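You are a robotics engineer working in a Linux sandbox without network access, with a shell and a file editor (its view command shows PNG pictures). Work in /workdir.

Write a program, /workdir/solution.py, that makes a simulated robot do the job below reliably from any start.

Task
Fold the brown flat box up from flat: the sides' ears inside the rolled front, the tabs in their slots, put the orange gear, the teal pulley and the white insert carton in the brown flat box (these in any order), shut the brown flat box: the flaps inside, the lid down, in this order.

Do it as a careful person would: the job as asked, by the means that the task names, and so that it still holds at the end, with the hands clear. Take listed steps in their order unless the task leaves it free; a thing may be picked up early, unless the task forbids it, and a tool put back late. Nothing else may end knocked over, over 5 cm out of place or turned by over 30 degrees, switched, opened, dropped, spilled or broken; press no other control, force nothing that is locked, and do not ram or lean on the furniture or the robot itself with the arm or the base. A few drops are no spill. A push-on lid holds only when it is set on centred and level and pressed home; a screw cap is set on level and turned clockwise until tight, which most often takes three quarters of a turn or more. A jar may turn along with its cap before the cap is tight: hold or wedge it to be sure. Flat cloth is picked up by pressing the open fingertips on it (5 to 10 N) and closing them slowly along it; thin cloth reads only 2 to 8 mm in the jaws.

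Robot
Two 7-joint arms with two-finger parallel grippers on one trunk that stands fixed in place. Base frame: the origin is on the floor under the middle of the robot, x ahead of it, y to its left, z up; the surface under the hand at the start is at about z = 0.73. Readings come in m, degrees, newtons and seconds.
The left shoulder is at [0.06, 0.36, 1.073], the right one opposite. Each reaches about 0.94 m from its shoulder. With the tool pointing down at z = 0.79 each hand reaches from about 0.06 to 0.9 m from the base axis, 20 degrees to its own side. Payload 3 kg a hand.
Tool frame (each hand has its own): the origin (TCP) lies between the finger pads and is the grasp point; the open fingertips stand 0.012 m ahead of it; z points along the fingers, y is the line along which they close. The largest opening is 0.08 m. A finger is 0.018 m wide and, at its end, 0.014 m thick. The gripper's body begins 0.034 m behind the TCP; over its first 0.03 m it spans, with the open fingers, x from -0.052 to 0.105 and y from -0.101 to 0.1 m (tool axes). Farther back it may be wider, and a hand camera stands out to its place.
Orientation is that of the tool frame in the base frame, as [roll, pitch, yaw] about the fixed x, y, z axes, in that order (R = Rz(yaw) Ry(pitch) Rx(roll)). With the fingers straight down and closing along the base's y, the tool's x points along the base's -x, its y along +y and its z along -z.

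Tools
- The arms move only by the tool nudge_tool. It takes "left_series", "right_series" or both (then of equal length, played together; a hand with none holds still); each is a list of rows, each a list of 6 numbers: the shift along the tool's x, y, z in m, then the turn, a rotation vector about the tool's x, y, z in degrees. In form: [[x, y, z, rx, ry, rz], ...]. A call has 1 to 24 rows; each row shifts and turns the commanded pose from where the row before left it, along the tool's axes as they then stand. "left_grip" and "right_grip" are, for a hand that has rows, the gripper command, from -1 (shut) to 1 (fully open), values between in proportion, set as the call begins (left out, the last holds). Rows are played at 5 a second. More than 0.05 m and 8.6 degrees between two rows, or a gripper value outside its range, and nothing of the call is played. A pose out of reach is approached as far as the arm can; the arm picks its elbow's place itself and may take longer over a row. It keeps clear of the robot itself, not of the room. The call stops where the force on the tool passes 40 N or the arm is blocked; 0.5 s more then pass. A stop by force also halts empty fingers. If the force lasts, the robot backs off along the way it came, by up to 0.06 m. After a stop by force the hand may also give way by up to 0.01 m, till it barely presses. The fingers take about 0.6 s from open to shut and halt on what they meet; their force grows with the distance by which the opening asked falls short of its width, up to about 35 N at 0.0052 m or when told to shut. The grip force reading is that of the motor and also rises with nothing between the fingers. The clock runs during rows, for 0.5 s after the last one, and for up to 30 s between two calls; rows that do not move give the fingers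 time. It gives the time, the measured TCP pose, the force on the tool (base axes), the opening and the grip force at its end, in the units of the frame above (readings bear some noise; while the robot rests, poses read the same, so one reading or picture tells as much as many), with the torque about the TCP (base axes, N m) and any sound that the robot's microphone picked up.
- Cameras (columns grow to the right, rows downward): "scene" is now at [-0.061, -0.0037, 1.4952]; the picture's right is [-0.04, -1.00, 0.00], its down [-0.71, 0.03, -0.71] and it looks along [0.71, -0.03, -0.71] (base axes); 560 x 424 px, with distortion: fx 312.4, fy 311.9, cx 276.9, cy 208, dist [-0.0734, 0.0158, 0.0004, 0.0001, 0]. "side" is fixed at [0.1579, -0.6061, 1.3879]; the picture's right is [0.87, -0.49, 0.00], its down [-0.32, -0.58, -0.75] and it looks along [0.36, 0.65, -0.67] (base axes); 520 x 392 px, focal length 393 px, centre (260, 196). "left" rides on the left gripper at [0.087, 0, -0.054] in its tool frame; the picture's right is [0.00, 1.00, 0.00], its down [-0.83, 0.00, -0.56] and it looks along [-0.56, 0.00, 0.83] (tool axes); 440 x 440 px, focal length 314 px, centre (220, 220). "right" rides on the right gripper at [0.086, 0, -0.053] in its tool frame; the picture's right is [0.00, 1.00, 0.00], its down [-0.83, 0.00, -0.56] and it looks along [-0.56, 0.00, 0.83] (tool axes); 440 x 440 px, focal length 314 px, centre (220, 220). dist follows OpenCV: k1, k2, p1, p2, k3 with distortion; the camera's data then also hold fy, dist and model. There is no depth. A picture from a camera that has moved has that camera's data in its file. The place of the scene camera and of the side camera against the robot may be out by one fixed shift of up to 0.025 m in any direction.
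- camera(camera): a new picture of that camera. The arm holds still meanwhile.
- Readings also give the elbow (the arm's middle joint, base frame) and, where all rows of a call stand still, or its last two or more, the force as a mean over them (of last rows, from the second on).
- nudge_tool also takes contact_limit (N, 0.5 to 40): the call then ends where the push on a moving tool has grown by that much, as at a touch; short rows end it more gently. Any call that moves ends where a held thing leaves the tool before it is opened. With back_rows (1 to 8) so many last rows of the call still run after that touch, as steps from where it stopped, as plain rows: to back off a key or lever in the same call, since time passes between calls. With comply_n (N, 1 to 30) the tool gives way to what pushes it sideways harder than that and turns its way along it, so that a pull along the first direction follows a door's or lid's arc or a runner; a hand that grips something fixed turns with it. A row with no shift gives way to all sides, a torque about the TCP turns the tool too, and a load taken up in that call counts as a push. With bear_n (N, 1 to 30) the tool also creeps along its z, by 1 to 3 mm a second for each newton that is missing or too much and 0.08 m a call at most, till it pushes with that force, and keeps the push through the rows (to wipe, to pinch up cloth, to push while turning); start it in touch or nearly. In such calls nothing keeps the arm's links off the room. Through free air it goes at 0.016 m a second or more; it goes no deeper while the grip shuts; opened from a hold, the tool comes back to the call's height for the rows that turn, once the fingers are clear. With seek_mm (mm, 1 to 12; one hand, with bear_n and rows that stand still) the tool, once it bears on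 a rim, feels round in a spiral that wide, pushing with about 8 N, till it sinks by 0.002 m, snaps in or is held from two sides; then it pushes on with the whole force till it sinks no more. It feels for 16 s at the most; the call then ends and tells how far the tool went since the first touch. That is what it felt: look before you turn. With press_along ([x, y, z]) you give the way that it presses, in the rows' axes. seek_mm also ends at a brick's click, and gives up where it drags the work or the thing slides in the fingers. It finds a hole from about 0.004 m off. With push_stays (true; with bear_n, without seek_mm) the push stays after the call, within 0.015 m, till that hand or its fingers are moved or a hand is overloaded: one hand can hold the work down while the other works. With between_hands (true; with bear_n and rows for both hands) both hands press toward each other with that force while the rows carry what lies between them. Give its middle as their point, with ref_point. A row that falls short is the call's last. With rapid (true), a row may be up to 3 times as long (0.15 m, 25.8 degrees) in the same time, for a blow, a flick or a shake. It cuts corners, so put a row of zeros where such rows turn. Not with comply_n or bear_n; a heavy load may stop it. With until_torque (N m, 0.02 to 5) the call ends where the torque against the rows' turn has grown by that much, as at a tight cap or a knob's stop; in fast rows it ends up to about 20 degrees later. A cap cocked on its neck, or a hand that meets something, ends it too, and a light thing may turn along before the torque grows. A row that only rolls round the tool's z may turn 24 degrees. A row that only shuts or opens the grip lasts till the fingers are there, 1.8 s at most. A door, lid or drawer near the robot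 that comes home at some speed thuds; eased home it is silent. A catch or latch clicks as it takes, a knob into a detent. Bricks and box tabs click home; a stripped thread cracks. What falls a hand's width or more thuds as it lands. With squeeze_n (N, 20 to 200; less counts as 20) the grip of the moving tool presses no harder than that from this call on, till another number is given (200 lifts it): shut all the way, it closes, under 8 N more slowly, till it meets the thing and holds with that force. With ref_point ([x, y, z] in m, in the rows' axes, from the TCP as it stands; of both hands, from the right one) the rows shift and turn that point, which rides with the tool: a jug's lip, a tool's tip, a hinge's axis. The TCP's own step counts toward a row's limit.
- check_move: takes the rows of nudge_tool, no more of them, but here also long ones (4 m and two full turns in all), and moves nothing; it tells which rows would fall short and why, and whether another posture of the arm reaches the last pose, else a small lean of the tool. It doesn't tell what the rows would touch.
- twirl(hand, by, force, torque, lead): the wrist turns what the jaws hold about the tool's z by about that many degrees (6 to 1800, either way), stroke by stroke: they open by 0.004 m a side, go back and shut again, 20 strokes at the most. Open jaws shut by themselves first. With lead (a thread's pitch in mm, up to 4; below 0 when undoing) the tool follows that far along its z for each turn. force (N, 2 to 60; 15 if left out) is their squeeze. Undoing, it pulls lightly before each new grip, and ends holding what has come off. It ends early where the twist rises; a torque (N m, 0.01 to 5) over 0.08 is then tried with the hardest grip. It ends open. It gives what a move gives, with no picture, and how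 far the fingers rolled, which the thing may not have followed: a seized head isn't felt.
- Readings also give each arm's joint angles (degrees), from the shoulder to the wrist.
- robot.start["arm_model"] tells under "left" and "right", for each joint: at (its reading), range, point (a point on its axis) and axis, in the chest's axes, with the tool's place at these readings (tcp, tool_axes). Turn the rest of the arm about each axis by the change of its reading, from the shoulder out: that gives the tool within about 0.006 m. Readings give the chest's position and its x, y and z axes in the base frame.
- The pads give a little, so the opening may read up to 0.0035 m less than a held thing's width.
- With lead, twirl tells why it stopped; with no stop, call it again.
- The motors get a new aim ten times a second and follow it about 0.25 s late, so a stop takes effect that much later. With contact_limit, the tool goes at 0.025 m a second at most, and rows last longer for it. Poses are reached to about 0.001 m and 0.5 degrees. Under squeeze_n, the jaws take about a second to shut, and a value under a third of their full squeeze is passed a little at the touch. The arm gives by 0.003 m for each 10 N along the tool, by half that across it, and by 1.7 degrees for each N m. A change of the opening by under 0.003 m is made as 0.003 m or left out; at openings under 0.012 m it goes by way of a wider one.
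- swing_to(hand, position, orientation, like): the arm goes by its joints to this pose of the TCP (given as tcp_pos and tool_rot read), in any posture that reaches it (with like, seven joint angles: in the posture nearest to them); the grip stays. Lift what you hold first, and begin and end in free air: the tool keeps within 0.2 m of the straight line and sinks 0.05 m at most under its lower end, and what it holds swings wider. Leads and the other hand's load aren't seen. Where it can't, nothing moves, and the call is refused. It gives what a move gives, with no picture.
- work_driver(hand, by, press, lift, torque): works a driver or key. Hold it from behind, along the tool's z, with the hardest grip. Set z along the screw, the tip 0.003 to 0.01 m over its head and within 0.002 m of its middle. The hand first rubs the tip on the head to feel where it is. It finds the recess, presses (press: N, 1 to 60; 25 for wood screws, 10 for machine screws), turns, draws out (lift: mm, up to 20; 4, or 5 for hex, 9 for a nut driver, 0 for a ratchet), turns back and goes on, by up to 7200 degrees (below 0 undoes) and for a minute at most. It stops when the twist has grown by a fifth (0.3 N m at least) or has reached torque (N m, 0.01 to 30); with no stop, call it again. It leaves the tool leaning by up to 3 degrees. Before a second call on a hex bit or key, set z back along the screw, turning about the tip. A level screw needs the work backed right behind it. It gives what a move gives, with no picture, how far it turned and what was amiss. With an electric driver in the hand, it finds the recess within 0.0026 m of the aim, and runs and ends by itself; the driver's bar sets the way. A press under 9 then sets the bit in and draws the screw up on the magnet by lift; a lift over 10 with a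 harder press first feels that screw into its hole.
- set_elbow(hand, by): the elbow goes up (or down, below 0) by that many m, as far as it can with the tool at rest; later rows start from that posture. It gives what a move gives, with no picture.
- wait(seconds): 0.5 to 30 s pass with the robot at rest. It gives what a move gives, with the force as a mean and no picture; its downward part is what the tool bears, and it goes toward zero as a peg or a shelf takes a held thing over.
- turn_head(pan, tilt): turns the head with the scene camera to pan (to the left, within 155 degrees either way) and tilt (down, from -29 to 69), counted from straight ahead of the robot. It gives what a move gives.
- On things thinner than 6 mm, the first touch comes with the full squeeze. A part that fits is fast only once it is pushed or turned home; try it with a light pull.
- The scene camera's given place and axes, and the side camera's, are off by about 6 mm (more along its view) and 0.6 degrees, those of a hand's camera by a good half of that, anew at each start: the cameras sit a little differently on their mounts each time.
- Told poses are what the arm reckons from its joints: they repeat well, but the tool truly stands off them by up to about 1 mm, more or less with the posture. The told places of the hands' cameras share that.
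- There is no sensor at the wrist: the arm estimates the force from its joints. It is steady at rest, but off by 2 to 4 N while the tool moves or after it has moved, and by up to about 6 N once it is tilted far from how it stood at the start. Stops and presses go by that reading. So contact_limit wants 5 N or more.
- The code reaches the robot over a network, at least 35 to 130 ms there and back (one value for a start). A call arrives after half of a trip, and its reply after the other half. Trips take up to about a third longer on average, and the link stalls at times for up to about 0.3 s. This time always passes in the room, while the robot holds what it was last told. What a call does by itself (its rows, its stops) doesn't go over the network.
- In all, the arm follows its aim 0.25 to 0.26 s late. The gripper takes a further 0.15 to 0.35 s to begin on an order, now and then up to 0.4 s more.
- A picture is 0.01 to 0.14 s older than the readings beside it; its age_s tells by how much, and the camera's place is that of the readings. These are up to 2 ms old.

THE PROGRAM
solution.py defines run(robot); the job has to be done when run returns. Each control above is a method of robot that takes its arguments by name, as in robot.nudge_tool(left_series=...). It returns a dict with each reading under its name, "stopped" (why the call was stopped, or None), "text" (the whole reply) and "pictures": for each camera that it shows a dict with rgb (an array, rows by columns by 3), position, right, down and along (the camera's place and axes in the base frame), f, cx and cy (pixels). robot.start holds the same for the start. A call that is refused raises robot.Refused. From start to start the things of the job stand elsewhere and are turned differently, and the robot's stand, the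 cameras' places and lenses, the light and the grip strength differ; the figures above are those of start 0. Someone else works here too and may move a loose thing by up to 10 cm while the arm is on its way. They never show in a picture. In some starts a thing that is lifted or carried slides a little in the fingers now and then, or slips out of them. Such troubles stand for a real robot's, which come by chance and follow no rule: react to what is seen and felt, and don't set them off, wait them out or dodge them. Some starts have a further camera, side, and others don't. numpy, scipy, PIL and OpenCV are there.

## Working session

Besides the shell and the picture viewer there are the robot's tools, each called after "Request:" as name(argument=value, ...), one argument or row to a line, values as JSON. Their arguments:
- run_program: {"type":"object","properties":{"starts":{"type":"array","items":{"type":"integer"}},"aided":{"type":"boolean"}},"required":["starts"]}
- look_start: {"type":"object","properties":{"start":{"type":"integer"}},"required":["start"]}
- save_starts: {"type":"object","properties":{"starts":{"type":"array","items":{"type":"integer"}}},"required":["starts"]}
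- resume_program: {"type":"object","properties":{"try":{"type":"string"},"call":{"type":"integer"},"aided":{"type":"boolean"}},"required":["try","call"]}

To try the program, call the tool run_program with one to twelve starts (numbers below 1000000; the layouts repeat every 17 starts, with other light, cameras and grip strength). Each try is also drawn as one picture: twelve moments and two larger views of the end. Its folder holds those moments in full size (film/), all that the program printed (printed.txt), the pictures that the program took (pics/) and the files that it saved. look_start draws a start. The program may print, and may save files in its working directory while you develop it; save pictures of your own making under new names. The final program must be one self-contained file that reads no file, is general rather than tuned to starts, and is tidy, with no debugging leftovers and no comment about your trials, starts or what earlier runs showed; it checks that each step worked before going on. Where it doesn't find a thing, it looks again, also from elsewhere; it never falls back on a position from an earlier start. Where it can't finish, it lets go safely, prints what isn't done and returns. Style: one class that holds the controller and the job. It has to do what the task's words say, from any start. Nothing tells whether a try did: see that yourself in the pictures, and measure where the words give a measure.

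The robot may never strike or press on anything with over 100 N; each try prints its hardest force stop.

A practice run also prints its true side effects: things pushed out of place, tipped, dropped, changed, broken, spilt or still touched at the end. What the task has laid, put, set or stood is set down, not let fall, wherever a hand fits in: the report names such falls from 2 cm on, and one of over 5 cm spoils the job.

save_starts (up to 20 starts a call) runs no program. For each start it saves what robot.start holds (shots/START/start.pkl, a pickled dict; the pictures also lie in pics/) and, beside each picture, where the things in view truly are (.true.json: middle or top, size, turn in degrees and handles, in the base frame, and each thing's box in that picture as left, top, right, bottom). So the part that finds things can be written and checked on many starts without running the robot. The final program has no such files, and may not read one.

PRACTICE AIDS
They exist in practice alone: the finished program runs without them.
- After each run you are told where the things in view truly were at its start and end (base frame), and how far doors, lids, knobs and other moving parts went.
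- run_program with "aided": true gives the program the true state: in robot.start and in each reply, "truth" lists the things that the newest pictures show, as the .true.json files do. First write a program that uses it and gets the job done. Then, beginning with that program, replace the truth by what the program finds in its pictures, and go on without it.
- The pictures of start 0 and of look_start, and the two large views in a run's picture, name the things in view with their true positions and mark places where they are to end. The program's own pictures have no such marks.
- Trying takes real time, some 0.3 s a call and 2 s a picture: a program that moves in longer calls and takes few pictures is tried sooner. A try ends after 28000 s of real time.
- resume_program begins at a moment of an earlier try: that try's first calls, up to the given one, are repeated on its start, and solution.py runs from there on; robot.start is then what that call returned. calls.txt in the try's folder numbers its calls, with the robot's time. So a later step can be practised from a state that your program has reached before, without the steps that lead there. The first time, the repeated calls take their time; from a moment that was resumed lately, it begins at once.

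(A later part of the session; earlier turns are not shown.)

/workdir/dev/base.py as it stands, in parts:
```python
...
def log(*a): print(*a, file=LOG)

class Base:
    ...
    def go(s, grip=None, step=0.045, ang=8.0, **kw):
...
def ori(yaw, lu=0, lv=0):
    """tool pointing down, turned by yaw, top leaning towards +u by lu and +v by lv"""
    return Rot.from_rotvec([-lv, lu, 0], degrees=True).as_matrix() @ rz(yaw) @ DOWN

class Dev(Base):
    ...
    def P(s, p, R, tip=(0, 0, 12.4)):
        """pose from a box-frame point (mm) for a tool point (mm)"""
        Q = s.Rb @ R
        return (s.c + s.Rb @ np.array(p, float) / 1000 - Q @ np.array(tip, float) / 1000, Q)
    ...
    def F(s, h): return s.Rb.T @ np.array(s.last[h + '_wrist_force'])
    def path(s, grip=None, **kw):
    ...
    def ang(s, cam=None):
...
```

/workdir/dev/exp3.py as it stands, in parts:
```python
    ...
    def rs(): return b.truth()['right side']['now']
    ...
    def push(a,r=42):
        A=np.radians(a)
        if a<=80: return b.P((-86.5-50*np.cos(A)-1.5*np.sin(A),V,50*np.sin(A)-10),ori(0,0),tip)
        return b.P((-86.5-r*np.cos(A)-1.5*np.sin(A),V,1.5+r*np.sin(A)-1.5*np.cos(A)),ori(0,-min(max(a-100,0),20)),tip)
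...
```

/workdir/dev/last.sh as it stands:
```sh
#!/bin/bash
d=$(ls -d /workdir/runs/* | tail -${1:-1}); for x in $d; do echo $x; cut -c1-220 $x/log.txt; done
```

Request:
run_program(
  starts=[3],
  aided=true,
)

```text
start 3: the program crashed; ended at 109 s after 41 calls; force stops 2, the hardest at 43 N; side effects: parts box is still touched; parts box right side is still touched; picture: runs/015_start3/film.png
truly, at the start (base frame, m): brown flat box middle [0.608, -0.079, 0.731], turned 143.0 degrees; orange gear middle [0.515, 0.188, 0.741], turned -88.0 degrees; brown flat box inside top [0.607, -0.08, 0.733], turned 143.0 degrees; teal pulley middle [0.63, 0.188, 0.74], turned 60.0 degrees; white insert carton middle [0.724, 0.17, 0.74], turned -111.0 degrees; brown flat box back wall middle [0.541, -0.169, 0.731], turned to -0.0 degrees (shut 90.0, open 0.0); brown flat box lid middle [0.476, -0.254, 0.731], turned to -0.0 degrees (shut 90.0, open 0.0); brown flat box right back ear middle [0.452, -0.101, 0.731], turned to 0.0 degrees (shut 90.0, open 0.0); brown flat box right lid wing middle [0.393, -0.196, 0.731], turned to 0.0 degrees (shut 90.0, open 0.0); brown flat box left back ear middle [0.63, -0.236, 0.731], turned to 0.0 degrees (shut 90.0, open 0.0); brown flat box left lid wing middle [0.556, -0.318, 0.731], turned to 0.0 degrees (shut 90.0, open 0.0); brown flat box right side middle [0.519, -0.012, 0.731], turned to 0.0 degrees (shut 90.0, open 0.0); brown flat box left side middle [0.698, -0.146, 0.731], turned to -0.0 degrees (shut 90.0, open 0.0); brown flat box lid flap middle [0.415, -0.336, 0.731], turned to 0.0 degrees (shut 90.0, open 0.0); brown flat box front wall middle [0.676, 0.011, 0.731], turned to -0.0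 degrees (shut 90.0, open 0.0); brown flat box right front ear middle [0.586, 0.078, 0.731], turned to -0.0 degrees (shut 90.0, open 0.0)
truly, at the end (base frame, m): brown flat box middle [0.615, -0.076, 0.731], turned 143.0 degrees; orange gear middle [0.515, 0.188, 0.741], turned -88.0 degrees; brown flat box inside top [0.614, -0.078, 0.733], turned 143.0 degrees; teal pulley middle [0.63, 0.188, 0.74], turned 60.0 degrees; white insert carton middle [0.724, 0.17, 0.74], turned -111.0 degrees; brown flat box right side middle [0.565, -0.038, 0.741], turned to 157.1 degrees (shut 90.0, open 0.0); brown flat box left side middle [0.704, -0.144, 0.732], turned to 0.3 degrees (shut 90.0, open 0.0); brown flat box right back ear middle [0.499, -0.107, 0.766], turned to -66.9 degrees (shut 90.0, open 0.0); brown flat box right front ear middle [0.614, 0.043, 0.766], turned to -67.3 degrees (shut 90.0, open 0.0); brown flat box back wall middle [0.547, -0.165, 0.731], turned to 0.0 degrees (shut 90.0, open 0.0); brown flat box left back ear middle [0.636, -0.233, 0.732], turned to 0.0 degrees (shut 90.0, open 0.0); brown flat box front wall middle [0.683, 0.013, 0.732], turned to 0.0 degrees (shut 90.0, open 0.0); brown flat box left front ear middle [0.772, -0.055, 0.732], turned to 0.2 degrees (shut 90.0, open 0.0); brown flat box wall top middle [0.7, 0.036, 0.732], turned to -0.0 degrees (shut 90.0, open 0.0); brown flat box inner wall middle [0.718, 0.059, 0.732], turned to -0.0 degrees (shut 90.0, open 0.0); brown flat box lid middle [0.482, -0.251, 0.732], turned to -0.0 degrees (shut 90.0, open 0.0)
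truly, parts that move: brown flat box back wall turns from 90 (shut) to 0 (open) degrees: -0 at the start, -0 to -0 on the way, 0 at the end; brown flat box lid turns from 90 (shut) to 0 (open) degrees: -0 at the start, -0 to -0 on the way, -0 at the end; brown flat box right back ear turns from 90 (shut) to 0 (open) degrees: 0 at the start, -70.3 to 0 on the way, -66.9 at the end; brown flat box right lid wing turns from 90 (shut) to 0 (open) degrees: 0 at the start, 0 to 0 on the way, -0 at the end; brown flat box left back ear turns from 90 (shut) to 0 (open) degrees: 0 at the start, 0 to 0 on the way, 0 at the end; brown flat box left lid wing turns from 90 (shut) to 0 (open) degrees: 0 at the start, 0 to 0 on the way, 0 at the end; brown flat box right side turns from 90 (shut) to 0 (open) degrees: 0 at the start, 0 to 160.2 on the way, 157.1 at the end; brown flat box left side turns from 90 (shut) to 0 (open) degrees: -0 at the start, -0 to 0.3 on the way, 0.3 at the end
Traceback (most recent call last):
  File "solution.py", line 133, in run
    b.path(**{M:[push(a) for a in np.arange(cur,top+1,5)]})
    ~~~~~~^^^^^^^^^^^^^^^^^^^^^^^^^^^^^^^^^^^^^^^^^^^^^^^^^
  File "solution.py", line 89, in path
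    s.last = s.r.nudge_tool(**a)
             ~~~~~~~~~~~~~~^^^^^
Refused: row 1 steps farther than a row can; nothing moved
```

```bash
cd /workdir; dev/last.sh
```

```text
/workdir/runs/015_start3
STOP stopped in row 4 (right hand): t touch
STOP stopped in row 4 (left hand): th touch
z0 1.2672202890745554 4.5
[-136.4   -0.1    1.1] [-11.   -1.5   4.8] [50.4  0.6  7. ] [ 7.9 -5.7 27.4]  | box [0.2 1.4 1. ] 143.0 tilt 0
[-127.1    0.2   30.8] [-16.   -0.8   4.1] rs=35 | box [0.2 1.4 1. ] 143.0 tilt 0
released rs=12 | box [0.2 1.4 1. ] 143.0 tilt 0
held 90 [-89.9   0.3  41.4] [-3.7  1.7 -2. ] rs=88 | box [-0.4  2.2  1. ] 143.0 tilt 0
held 140 0 [-56.7   0.1  31.8] [-5.6 -1.1  5.9] rbe=-4 rfe=-4 rs=137 | box [-0.4  2.2  1. ] 143.0 tilt 0
  free [ 2.8 -1.3  2.2] rbe=-1 rfe=-1 rs=70 | box [-0.4  2.2  1. ] 143.0 tilt 0 70.4
held 140 0 [-56.3   0.6  31.9] [-4.9  2.5  6.4] rbe=-5 rfe=-5 rs=137 | box [-0.4  2.2  1. ] 143.0 tilt 0
  free [ 0.6 -0.7  0.8] rbe=-1 rfe=-1 rs=74 | box [-0.4  2.2  1. ] 143.0 tilt 0 74.5
held 140 10 [-55.9   0.7  30.9] [-4.6  0.8  6.9] rbe=-8 rfe=-8 rs=139 | box [-0.4  2.2  1. ] 143.0 tilt 0
  free [ 3.3 -1.7  1.1] rbe=-1 rfe=-1 rs=82 | box [-1.  3.  1.] 143.0 tilt 0 82.4
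held 150 0 [-54.1   0.   27.2] [-13.9   0.   11.8] rbe=-20 rfe=-20 rs=144 | box [-1.  3.  1.] 143.0 tilt 0
  free [1.2 0.5 2.6] rbe=-8 rfe=-8 rs=84 | box [-1.  3.  1.] 143.0 tilt 0 84.0
held 160 0 [-51.3   0.7  23.2] [-16.    1.3  17.7] rbe=-41 rfe=-41 rs=151 | box [-1.  3.  1.] 143.0 tilt 0
  free [ 1.7 -0.8  1.6] rbe=-27 rfe=-27 rs=87 | box [-1.  3.  1.] 143.0 tilt 0 87.0
held 170 0 [-48.4   1.   17.7] [-13.6   1.9  20.8] rbe=-70 rfe=-73 rs=160 | box [-1.  3.  1.] 143.0 tilt 0
  free [ 1.4 -1.6  1.1] rbe=-35 rfe=-36 rs=91 | box [-1.  3.  1.] 143.0 tilt 0 90.8
held 175 0 [-48.8   0.2  17.4] [-20.1   0.5  27.7] rbe=-70 rfe=-73 rs=160 | box [-1.  3.  1.] 143.0 tilt 0
  free [ 1.4 -0.3 -0.2] rbe=-37 rfe=-38 rs=93 | box [-1.  3.  1.] 143.0 tilt 0 93.1
STOP stopped in row 1 (left hand): th e force on the tool passed its limit at 43 N (the readings are from after the stop); the commanded pose is now the mea
held 180 0 [-47.9   1.2  19.6] [-0.3  0.   3.7] rbe=-67 rfe=-67 rs=157 | box [1. 7. 1.] 143.0 tilt 0
STOP stopped in row 3 (left hand): th e force on the tool passed its limit at 40 N (the readings are from after the stop); the commanded pose is now the mea
  free [-3.3  1.3  5.2] rbe=-67 rfe=-67 rs=157 | box [3.8 6.6 1. ] 143.0 tilt 0 157.2
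```

```bash
cd /workdir
python3 - <<'EOF'
s=open('/workdir/dev/exp3.py').read()
i=s.index("    cur=90\n")
s=s[:i]+'''    cur=90
    for top,w in [(90,10),(90,30),(110,0),(110,10),(110,30),(130,0),(130,5),(130,10),(130,20),(130,30),(130,30)]:
        b.path(**{M:[push(a) for a in np.arange(cur,top+1,5)]})
        f0=b.F(M)
        if w: b.last=robot.wait(seconds=w)
        log('held',top,w,f0,b.F(M),rs(),b.ang('scene')[:20])
        cur=35
        b.path(**{M:[push(a) for a in np.arange(top,cur-1,-5)]})
        log('  free',rs())
    for k in range(4):
        b.last=robot.wait(seconds=30); log('  later',b.F(M),rs())
    # push it back open from inside
    b.go(**{M:b.P((-140,V,90),RR,tip)}); b.go(**{M:b.P((-70,V,90),ori(0,-20),(8.8,0,12.4))}); b.go(**{M:b.P((-70,V,42),ori(0,-20),(8.8,0,12.4))})
    b.go(**{M:b.P((-70,V,42),ori(0,0),(8.8,0,12.4))})
    for u in (-95,-100,-108,-116):
        b.go(**{M:b.P((u,V,38),ori(0,0),(8.8,0,12.4))},step=0.005); a=rs(); f=b.F(M)
        b.go(**{M:b.P((-75,V,42),ori(0,0),(8.8,0,12.4))},step=0.005); log('back',a,f,'->',rs())
'''
open('/workdir/dev/exp3.py','w').write(s)
EOF
cat dev/base.py dev/exp3.py > solution.py
```

```text
(no output)
```

Request:
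run_program(
  starts=[3],
  aided=true,
)

```text
start 3: the program ran to its end; ended at 438 s after 72 calls; force stops 0; side effects: parts box is still touched; picture: runs/016_start3/film.png
truly, at the start (base frame, m): brown flat box middle [0.608, -0.079, 0.731], turned 143.0 degrees; orange gear middle [0.515, 0.188, 0.741], turned -88.0 degrees; brown flat box inside top [0.607, -0.08, 0.733], turned 143.0 degrees; teal pulley middle [0.63, 0.188, 0.74], turned 60.0 degrees; white insert carton middle [0.724, 0.17, 0.74], turned -111.0 degrees; brown flat box back wall middle [0.541, -0.169, 0.731], turned to -0.0 degrees (shut 90.0, open 0.0); brown flat box lid middle [0.476, -0.254, 0.731], turned to -0.0 degrees (shut 90.0, open 0.0); brown flat box right back ear middle [0.452, -0.101, 0.731], turned to 0.0 degrees (shut 90.0, open 0.0); brown flat box right lid wing middle [0.393, -0.196, 0.731], turned to 0.0 degrees (shut 90.0, open 0.0); brown flat box left back ear middle [0.63, -0.236, 0.731], turned to 0.0 degrees (shut 90.0, open 0.0); brown flat box left lid wing middle [0.556, -0.318, 0.731], turned to 0.0 degrees (shut 90.0, open 0.0); brown flat box right side middle [0.519, -0.012, 0.731], turned to 0.0 degrees (shut 90.0, open 0.0); brown flat box left side middle [0.698, -0.146, 0.731], turned to -0.0 degrees (shut 90.0, open 0.0); brown flat box lid flap middle [0.415, -0.336, 0.731], turned to 0.0 degrees (shut 90.0, open 0.0); brown flat box front wall middle [0.676, 0.011, 0.731], turned to -0.0 degrees (shut 90.0, open 0.0); brown flat box right front ear middle [0.586, 0.078, 0.731], turned to -0.0 degrees (shut 90.0, open 0.0)
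truly, at the end (base frame, m): brown flat box middle [0.607, -0.074, 0.731], turned 143.0 degrees; orange gear middle [0.515, 0.188, 0.741], turned -88.0 degrees; brown flat box inside top [0.606, -0.075, 0.733], turned 143.0 degrees; teal pulley middle [0.63, 0.188, 0.74], turned 60.0 degrees; white insert carton middle [0.724, 0.17, 0.74], turned -111.0 degrees; brown flat box right side middle [0.529, -0.015, 0.754], turned to 62.8 degrees (shut 90.0, open 0.0); brown flat box left side middle [0.697, -0.142, 0.732], turned to 0.0 degrees (shut 90.0, open 0.0); brown flat box right back ear middle [0.461, -0.104, 0.754], turned to 0.0 degrees (shut 90.0, open 0.0); brown flat box right front ear middle [0.597, 0.075, 0.754], turned to 0.0 degrees (shut 90.0, open 0.0); brown flat box left back ear middle [0.629, -0.231, 0.732], turned to 0.0 degrees (shut 90.0, open 0.0); brown flat box back wall middle [0.539, -0.163, 0.731], turned to 0.0 degrees (shut 90.0, open 0.0); brown flat box front wall middle [0.675, 0.015, 0.732], turned to -0.0 degrees (shut 90.0, open 0.0); brown flat box left front ear middle [0.764, -0.052, 0.732], turned to -0.0 degrees (shut 90.0, open 0.0); brown flat box wall top middle [0.693, 0.038, 0.732], turned to -0.0 degrees (shut 90.0, open 0.0); brown flat box inner wall middle [0.71, 0.061, 0.732], turned to -0.0 degrees (shut 90.0, open 0.0); brown flat box lid middle [0.475, -0.249, 0.732], turned to -0.0 degrees (shut 90.0, open 0.0)
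truly, parts that move: brown flat box back wall turns from 90 (shut) to 0 (open) degrees: -0 at the start, -0 to -0 on the way, 0 at the end; brown flat box lid turns from 90 (shut) to 0 (open) degrees: -0 at the start, -0 to -0 on the way, -0 at the end; brown flat box right back ear turns from 90 (shut) to 0 (open) degrees: 0 at the start, 0 to 0 on the way, 0 at the end; brown flat box right lid wing turns from 90 (shut) to 0 (open) degrees: 0 at the start, 0 to 0 on the way, -0 at the end; brown flat box left back ear turns from 90 (shut) to 0 (open) degrees: 0 at the start, 0 to 0 on the way, 0 at the end; brown flat box left lid wing turns from 90 (shut) to 0 (open) degrees: 0 at the start, 0 to 0 on the way, 0 at the end; brown flat box right side turns from 90 (shut) to 0 (open) degrees: 0 at the start, 0 to 132.8 on the way, 62.8 at the end; brown flat box left side turns from 90 (shut) to 0 (open) degrees: -0 at the start, -0 to -0 on the way, 0 at the end
```

```bash
cd /workdir; dev/last.sh
```

```text
/workdir/runs/016_start3
STOP stopped in row 4 (right hand): t touch
STOP stopped in row 4 (left hand): th touch
z0 1.26083494496676 4.5
[-136.5   -0.3    1.1] [-10.7   1.7   5.5] [50.   0.5  7.2] [ 7.4 -5.5 27.6]  | box [-0.6  0.8  1. ] 143.0 tilt 0
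[-127.1   -0.3   30.8] [-15.5   0.7   3.8] rs=35 | box [-0.6  0.8  1. ] 143.0 tilt 0
released rs=12 | box [-0.6  0.8  1. ] 143.0 tilt 0
held 90 [-89.   -0.4  43.6] [-3.9  0.5  2.5] rs=89 | box [-0.6  0.8  1. ] 143.0 tilt 0
held 90 10 [-3.8  0.7  2.3] [-3.3  1.2  2.2] 89.1 rs=89 | box [-1.2  1
  free 51.3
held 90 30 [-4.1 -1.4 -0.5] [-4.9 -0.  -0.2] 90.0 rs=90 | box [-1.8  2
  free 52.1
held 110 0 [-4.3  0.8  2. ] [-4.3  0.8  2. ] 110.1 rs=110 | box [-1.8  
  free 57.4
held 110 10 [-3.7 -1.2  2.4] [-3.6 -1.1  2.2] 110.7 rs=111 | box [-1.8  
  free 64.8
held 110 30 [-3.7  0.3  1.4] [-4.   0.1  1.7] 110.8 rs=111 | box [-1.8  
  free 65.1
held 130 0 [-3.2  1.3  5. ] [-3.2  1.3  5. ] 129.7 rs=130 | box [-1.8  
  free 70.2
held 130 5 [-2.7  0.6  3.6] [-2.4  0.3  3.9] 131.2 rs=131 | box [-2.4  
  free 77.0
held 130 10 [-2.6  0.9  4.3] [-2.2  1.   4.1] 131.5 rs=132 | box [-2.4  
  free 78.1
held 130 20 [-3.3  0.5  3.7] [-3.1  0.8  4.1] 131.7 rs=132 | box [-2.4  
  free 78.2
held 130 30 [-3.9 -0.   3.1] [-3.8  0.2  3.2] 131.2 rs=131 | box [-2.4  
  free 78.2
held 130 30 [-4.2  0.2  4.1] [-4.2  0.6  4.5] 132.2 rs=132 | box [-3.2  
  free 78.4
  later [ 0.6 -0.6  2.3] 78.4
  later [ 0.7 -0.6  2.4] 78.3
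  later [ 0.7 -0.7  2.2] 78.3
  later [ 0.6 -0.6  2. ] 78.3
back 77.6 [ 2.3 -1.  -0.2] -> 77.6
back 69.8 [2.4 0.4 0.6] -> 69.6
back 58.9 [ 1.6 -0.2  0.7] -> 62.8
back 50.1 [2.7 0.4 1.7] -> 62.8
```

```bash
cd /workdir
cat > dev/exp6.py <<'EOF'
def run(robot):
    b = Dev(robot)
    b.c=np.array([0.55,0,0.73]); b.Rb=np.eye(3)
    # left camera looks horizontally towards -y at the right hand
    RL=ori(-90,0,55.7)
    b.go(left=b.P((0,100,230),RL),right=b.P((0,-200,200),ori(90)),grip={'left':1,'right':-1})
    for k,(yaw,g) in enumerate([(90,-1),(0,-1),(0,1),(-90,1)]):
        b.go(right=b.P((0,-200,290),ori(yaw)),grip={'right':g})
        b.last=robot.wait(seconds=1.5)
        robot.camera(camera='left')
        log(k,b.last['right_tcp_pos'],b.last['right_tool_rot'],b.last['left_tcp_pos'])
    b.go(right=b.P((0,-130,330),ori(90,0,-80)),grip={'right':1})
    robot.camera(camera='left'); robot.camera(camera='side')
EOF
cat dev/base.py dev/exp6.py > solution.py
```

```text
(no output)
```

Request:
run_program(
  starts=[3],
  aided=true,
)

```text
start 3: the program ran to its end; ended at 26 s after 16 calls; force stops 0; side effects: none; picture: runs/017_start3/film.png
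truly, at the start (base frame, m): brown flat box middle [0.608, -0.079, 0.731], turned 143.0 degrees; orange gear middle [0.515, 0.188, 0.741], turned -88.0 degrees; brown flat box inside top [0.607, -0.08, 0.733], turned 143.0 degrees; teal pulley middle [0.63, 0.188, 0.74], turned 60.0 degrees; white insert carton middle [0.724, 0.17, 0.74], turned -111.0 degrees; brown flat box back wall middle [0.541, -0.169, 0.731], turned to -0.0 degrees (shut 90.0, open 0.0); brown flat box lid middle [0.476, -0.254, 0.731], turned to -0.0 degrees (shut 90.0, open 0.0); brown flat box right back ear middle [0.452, -0.101, 0.731], turned to 0.0 degrees (shut 90.0, open 0.0); brown flat box right lid wing middle [0.393, -0.196, 0.731], turned to 0.0 degrees (shut 90.0, open 0.0); brown flat box left back ear middle [0.63, -0.236, 0.731], turned to 0.0 degrees (shut 90.0, open 0.0); brown flat box left lid wing middle [0.556, -0.318, 0.731], turned to 0.0 degrees (shut 90.0, open 0.0); brown flat box right side middle [0.519, -0.012, 0.731], turned to 0.0 degrees (shut 90.0, open 0.0); brown flat box left side middle [0.698, -0.146, 0.731], turned to -0.0 degrees (shut 90.0, open 0.0); brown flat box lid flap middle [0.415, -0.336, 0.731], turned to 0.0 degrees (shut 90.0, open 0.0); brown flat box front wall middle [0.676, 0.011, 0.731], turned to -0.0 degrees (shut 90.0, open 0.0); brown flat box right front ear middle [0.586, 0.078, 0.731], turned to -0.0 degrees (shut 90.0, open 0.0)
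truly, at the end (base frame, m): brown flat box middle [0.608, -0.079, 0.731], turned 143.0 degrees; orange gear middle [0.515, 0.188, 0.741], turned -88.0 degrees; brown flat box inside top [0.607, -0.08, 0.733], turned 143.0 degrees; teal pulley middle [0.63, 0.188, 0.74], turned 60.0 degrees; white insert carton middle [0.724, 0.17, 0.74], turned -111.0 degrees; brown flat box right front ear middle [0.586, 0.078, 0.731], turned to -0.0 degrees (shut 90.0, open 0.0); brown flat box right side middle [0.519, -0.012, 0.731], turned to 0.0 degrees (shut 90.0, open 0.0); brown flat box front wall middle [0.676, 0.011, 0.731], turned to -0.0 degrees (shut 90.0, open 0.0); brown flat box wall top middle [0.693, 0.034, 0.731], turned to -0.0 degrees (shut 90.0, open 0.0); brown flat box inner wall middle [0.71, 0.056, 0.731], turned to -0.0 degrees (shut 90.0, open 0.0); brown flat box back wall middle [0.541, -0.169, 0.731], turned to -0.0 degrees (shut 90.0, open 0.0); brown flat box right back ear middle [0.452, -0.101, 0.731], turned to 0.0 degrees (shut 90.0, open 0.0); brown flat box left back ear middle [0.63, -0.236, 0.731], turned to 0.0 degrees (shut 90.0, open 0.0); brown flat box lid middle [0.476, -0.254, 0.731], turned to -0.0 degrees (shut 90.0, open 0.0); brown flat box left front ear middle [0.765, -0.057, 0.731], turned to -0.0 degrees (shut 90.0, open 0.0); brown flat box left side middle [0.698, -0.146, 0.731], turned to -0.0 degrees (shut 90.0, open 0.0)
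truly, parts that move: brown flat box back wall turns from 90 (shut) to 0 (open) degrees: -0 at the start, -0 to -0 on the way, -0 at the end; brown flat box lid turns from 90 (shut) to 0 (open) degrees: -0 at the start, -0 to -0 on the way, -0 at the end; brown flat box right back ear turns from 90 (shut) to 0 (open) degrees: 0 at the start, 0 to 0 on the way, 0 at the end; brown flat box right lid wing turns from 90 (shut) to 0 (open) degrees: 0 at the start, 0 to 0 on the way, 0 at the end; brown flat box left back ear turns from 90 (shut) to 0 (open) degrees: 0 at the start, 0 to 0 on the way, 0 at the end; brown flat box left lid wing turns from 90 (shut) to 0 (open) degrees: 0 at the start, 0 to 0 on the way, 0 at the end; brown flat box right side turns from 90 (shut) to 0 (open) degrees: 0 at the start, 0 to 0 on the way, 0 at the end; brown flat box left side turns from 90 (shut) to 0 (open) degrees: -0 at the start, -0 to -0 on the way, -0 at the end
```

```bash
cd /workdir; dev/last.sh; d=$(ls -d runs/* | tail -1); python3 -c "
import cv2,glob,numpy as np
f=sorted(glob.glob('$d/pics/*_left.png'))[1:]+sorted(glob.glob('$d/pics/*_side.png'))[1:]
ims=[cv2.resize(cv2.imread(x),(520,520)) for x in f]
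cv2.imwrite('v/o.png',np.vstack([np.hstack(ims[:3]),np.hstack(ims[3:6])]))"
```

```text
/workdir/runs/017_start3
0 [0.5499, -0.2005, 1.0318] [180.0, 0.0, -90.1] [0.55, 0.1105, 0.9672]
1 [0.5505, -0.2004, 1.0318] [-179.9, 0.0, -180.0] [0.55, 0.1106, 0.9672]
2 [0.5505, -0.2004, 1.0318] [-179.9, 0.0, -180.0] [0.55, 0.1107, 0.9672]
3 [0.5504, -0.2, 1.032] [-180.0, -0.1, 90.0] [0.55, 0.1106, 0.9672]
```

View /workdir/v/o.png

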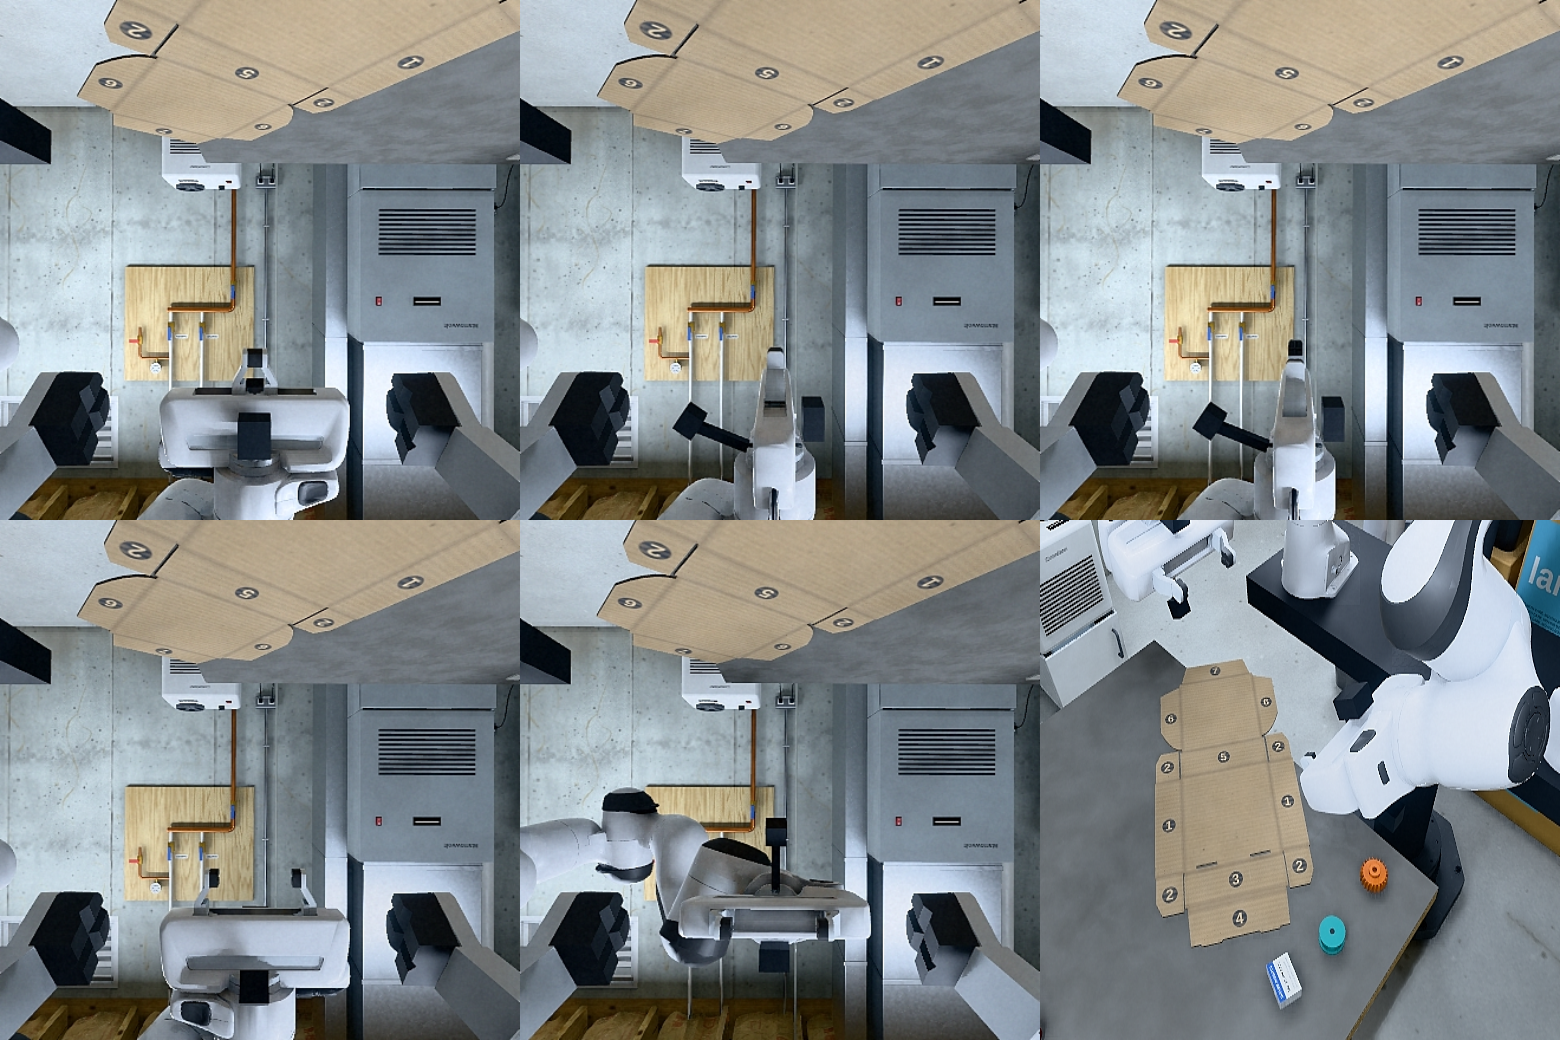

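```bash
cd /workdir; ls; ls dev runs; cat dev/base.py
```

```text
dev
pics
runs
shots
solution.py
start0
v
dev:
base.py
exp1.py
exp2.py
exp3.py
exp4.py
exp5.py
exp6.py
geo.py
last.sh
viz.py

runs:
002_start11
003_start1
004_start11
005_start11
006_start11
007_start11
008_start11
009_start3
010_start3
011_start3
012_start3
013_start3
014_start3
015_start3
016_start3
017_start3
import numpy as np, cv2, json, pickle, time
from scipy.spatial.transform import Rotation as Rot

def rz(a): return Rot.from_euler('z', a, degrees=True).as_matrix()
def ry(a): return Rot.from_euler('y', a, degrees=True).as_matrix()
def rx(a): return Rot.from_euler('x', a, degrees=True).as_matrix()
DOWN = np.diag([-1., 1., -1.])

LOG = open('log.txt', 'w', buffering=1)
def log(*a): print(*a, file=LOG)

class Base:
    def __init__(s, robot):
        s.r = robot
        s.last = robot.start
        s.cmd = {h: s.meas(h) for h in ('left', 'right')}
    def meas(s, h):
        return (np.array(s.last[h + '_tcp_pos'], float), Rot.from_euler('xyz', s.last[h + '_tool_rot'], degrees=True).as_matrix())
    def after(s, hands):
        why = s.last['stopped']
        short = [k for k in s.last if 'out of reach' in k]
        for k in short: log('SHORT', k[:5], s.last[k])
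        if why: log('STOP', why[:32], 'touch' if 'as was asked' in why else why[32:150])
        if why or short:
            for h in hands: s.cmd[h] = s.meas(h)
        return bool(why or short)
    def truth(s):
        return {t['name'].replace('brown flat box ', ''): t for t in s.last.get('truth', [])}
    def rows(s, start, poses):
        out = []
        p, R = start
        for q, Q in poses:
            out.append(list(R.T @ (q - p)) + list(Rot.from_matrix(R.T @ Q).as_rotvec(degrees=True)))
            p, R = q, Q
        return out
    def go(s, grip=None, step=0.045, ang=8.0, **kw):
        tg = {h: kw.pop(h) for h in ('left', 'right') if h in kw}
        n = 1
        for h, (q, Q) in tg.items():
            p, R = s.cmd[h]
            n = max(n, int(np.ceil(np.linalg.norm(q - p) / step)), int(np.ceil(np.degrees(Rot.from_matrix(R.T @ Q).magnitude()) / ang)))
        paths = {}
        for h, (q, Q) in tg.items():
            p, R = s.cmd[h]
            v = Rot.from_matrix(R.T @ Q).as_rotvec()
            paths[h] = [(p + (q - p) * k / n, R @ Rot.from_rotvec(v * k / n).as_matrix()) for k in range(1, n + 1)]
        for i in range(0, n, 24):
            a = dict(kw)
            for h in paths:
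                a[h + '_series'] = s.rows(s.cmd[h], paths[h][i:i + 24])
                if grip and h in grip: a[h + '_grip'] = grip[h]
            s.last = s.r.nudge_tool(**a)
            for h in paths:
                s.cmd[h] = paths[h][i:i + 24][-1]
            if s.after(paths): break
        return s.last

def ori(yaw, lu=0, lv=0):
    """tool pointing down, turned by yaw, top leaning towards +u by lu and +v by lv"""
    return Rot.from_rotvec([-lv, lu, 0], degrees=True).as_matrix() @ rz(yaw) @ DOWN

class Dev(Base):
    def __init__(s, robot):
        super().__init__(robot)
        np.set_printoptions(precision=1, suppress=True, linewidth=200)
        s.T = {}
        s.frame()
    def frame(s):
        T = s.truth(); s.T.update(T)
        c = np.array(T['brown flat box']['centre']); c[2] = 0.73
        yaw = T['brown flat box']['yaw'] - 180
        s.c, s.Rb = c, rz(yaw)
    def P(s, p, R, tip=(0, 0, 12.4)):
        """pose from a box-frame point (mm) for a tool point (mm)"""
        Q = s.Rb @ R
        return (s.c + s.Rb @ np.array(p, float) / 1000 - Q @ np.array(tip, float) / 1000, Q)
    def at(s, h, tip=(0, 0, 12.4)):
        p, Q = s.meas(h)
        return s.Rb.T @ (p + Q @ np.array(tip, float) / 1000 - s.c) * 1000
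    def F(s, h): return s.Rb.T @ np.array(s.last[h + '_wrist_force'])
    def path(s, grip=None, **kw):
        paths = {h: kw.pop(h) for h in ('left', 'right') if h in kw}
        n = len(next(iter(paths.values())))
        for i in range(0, n, 24):
            a = dict(kw)
            for h in paths:
                a[h + '_series'] = s.rows(s.cmd[h], paths[h][i:i + 24])
                if grip and h in grip: a[h + '_grip'] = grip[h]
            s.last = s.r.nudge_tool(**a)
            for h in paths: s.cmd[h] = paths[h][i:i + 24][-1]
            if s.after(paths): break
        return s.last
    def ang(s, cam=None):
        if cam:
            T = {t['name'].replace('brown flat box ', ''): t for t in s.r.camera(camera=cam)['truth']}
        else: T = s.truth()
        out = ' '.join('%s=%.0f' % (''.join(w[0] for w in n.split()) if n not in ('lid',) else n, t['now']) for n, t in sorted(T.items()) if 'now' in t and abs(t['now']) > 0.6)
        if 'brown flat box' in T:
            t = T['brown flat box']; out += ' | box %s %s tilt %s' % (s.Rb.T @ (np.array(t['centre']) - s.c) * 1000, t['yaw'], t['tilt'])
        return out
```

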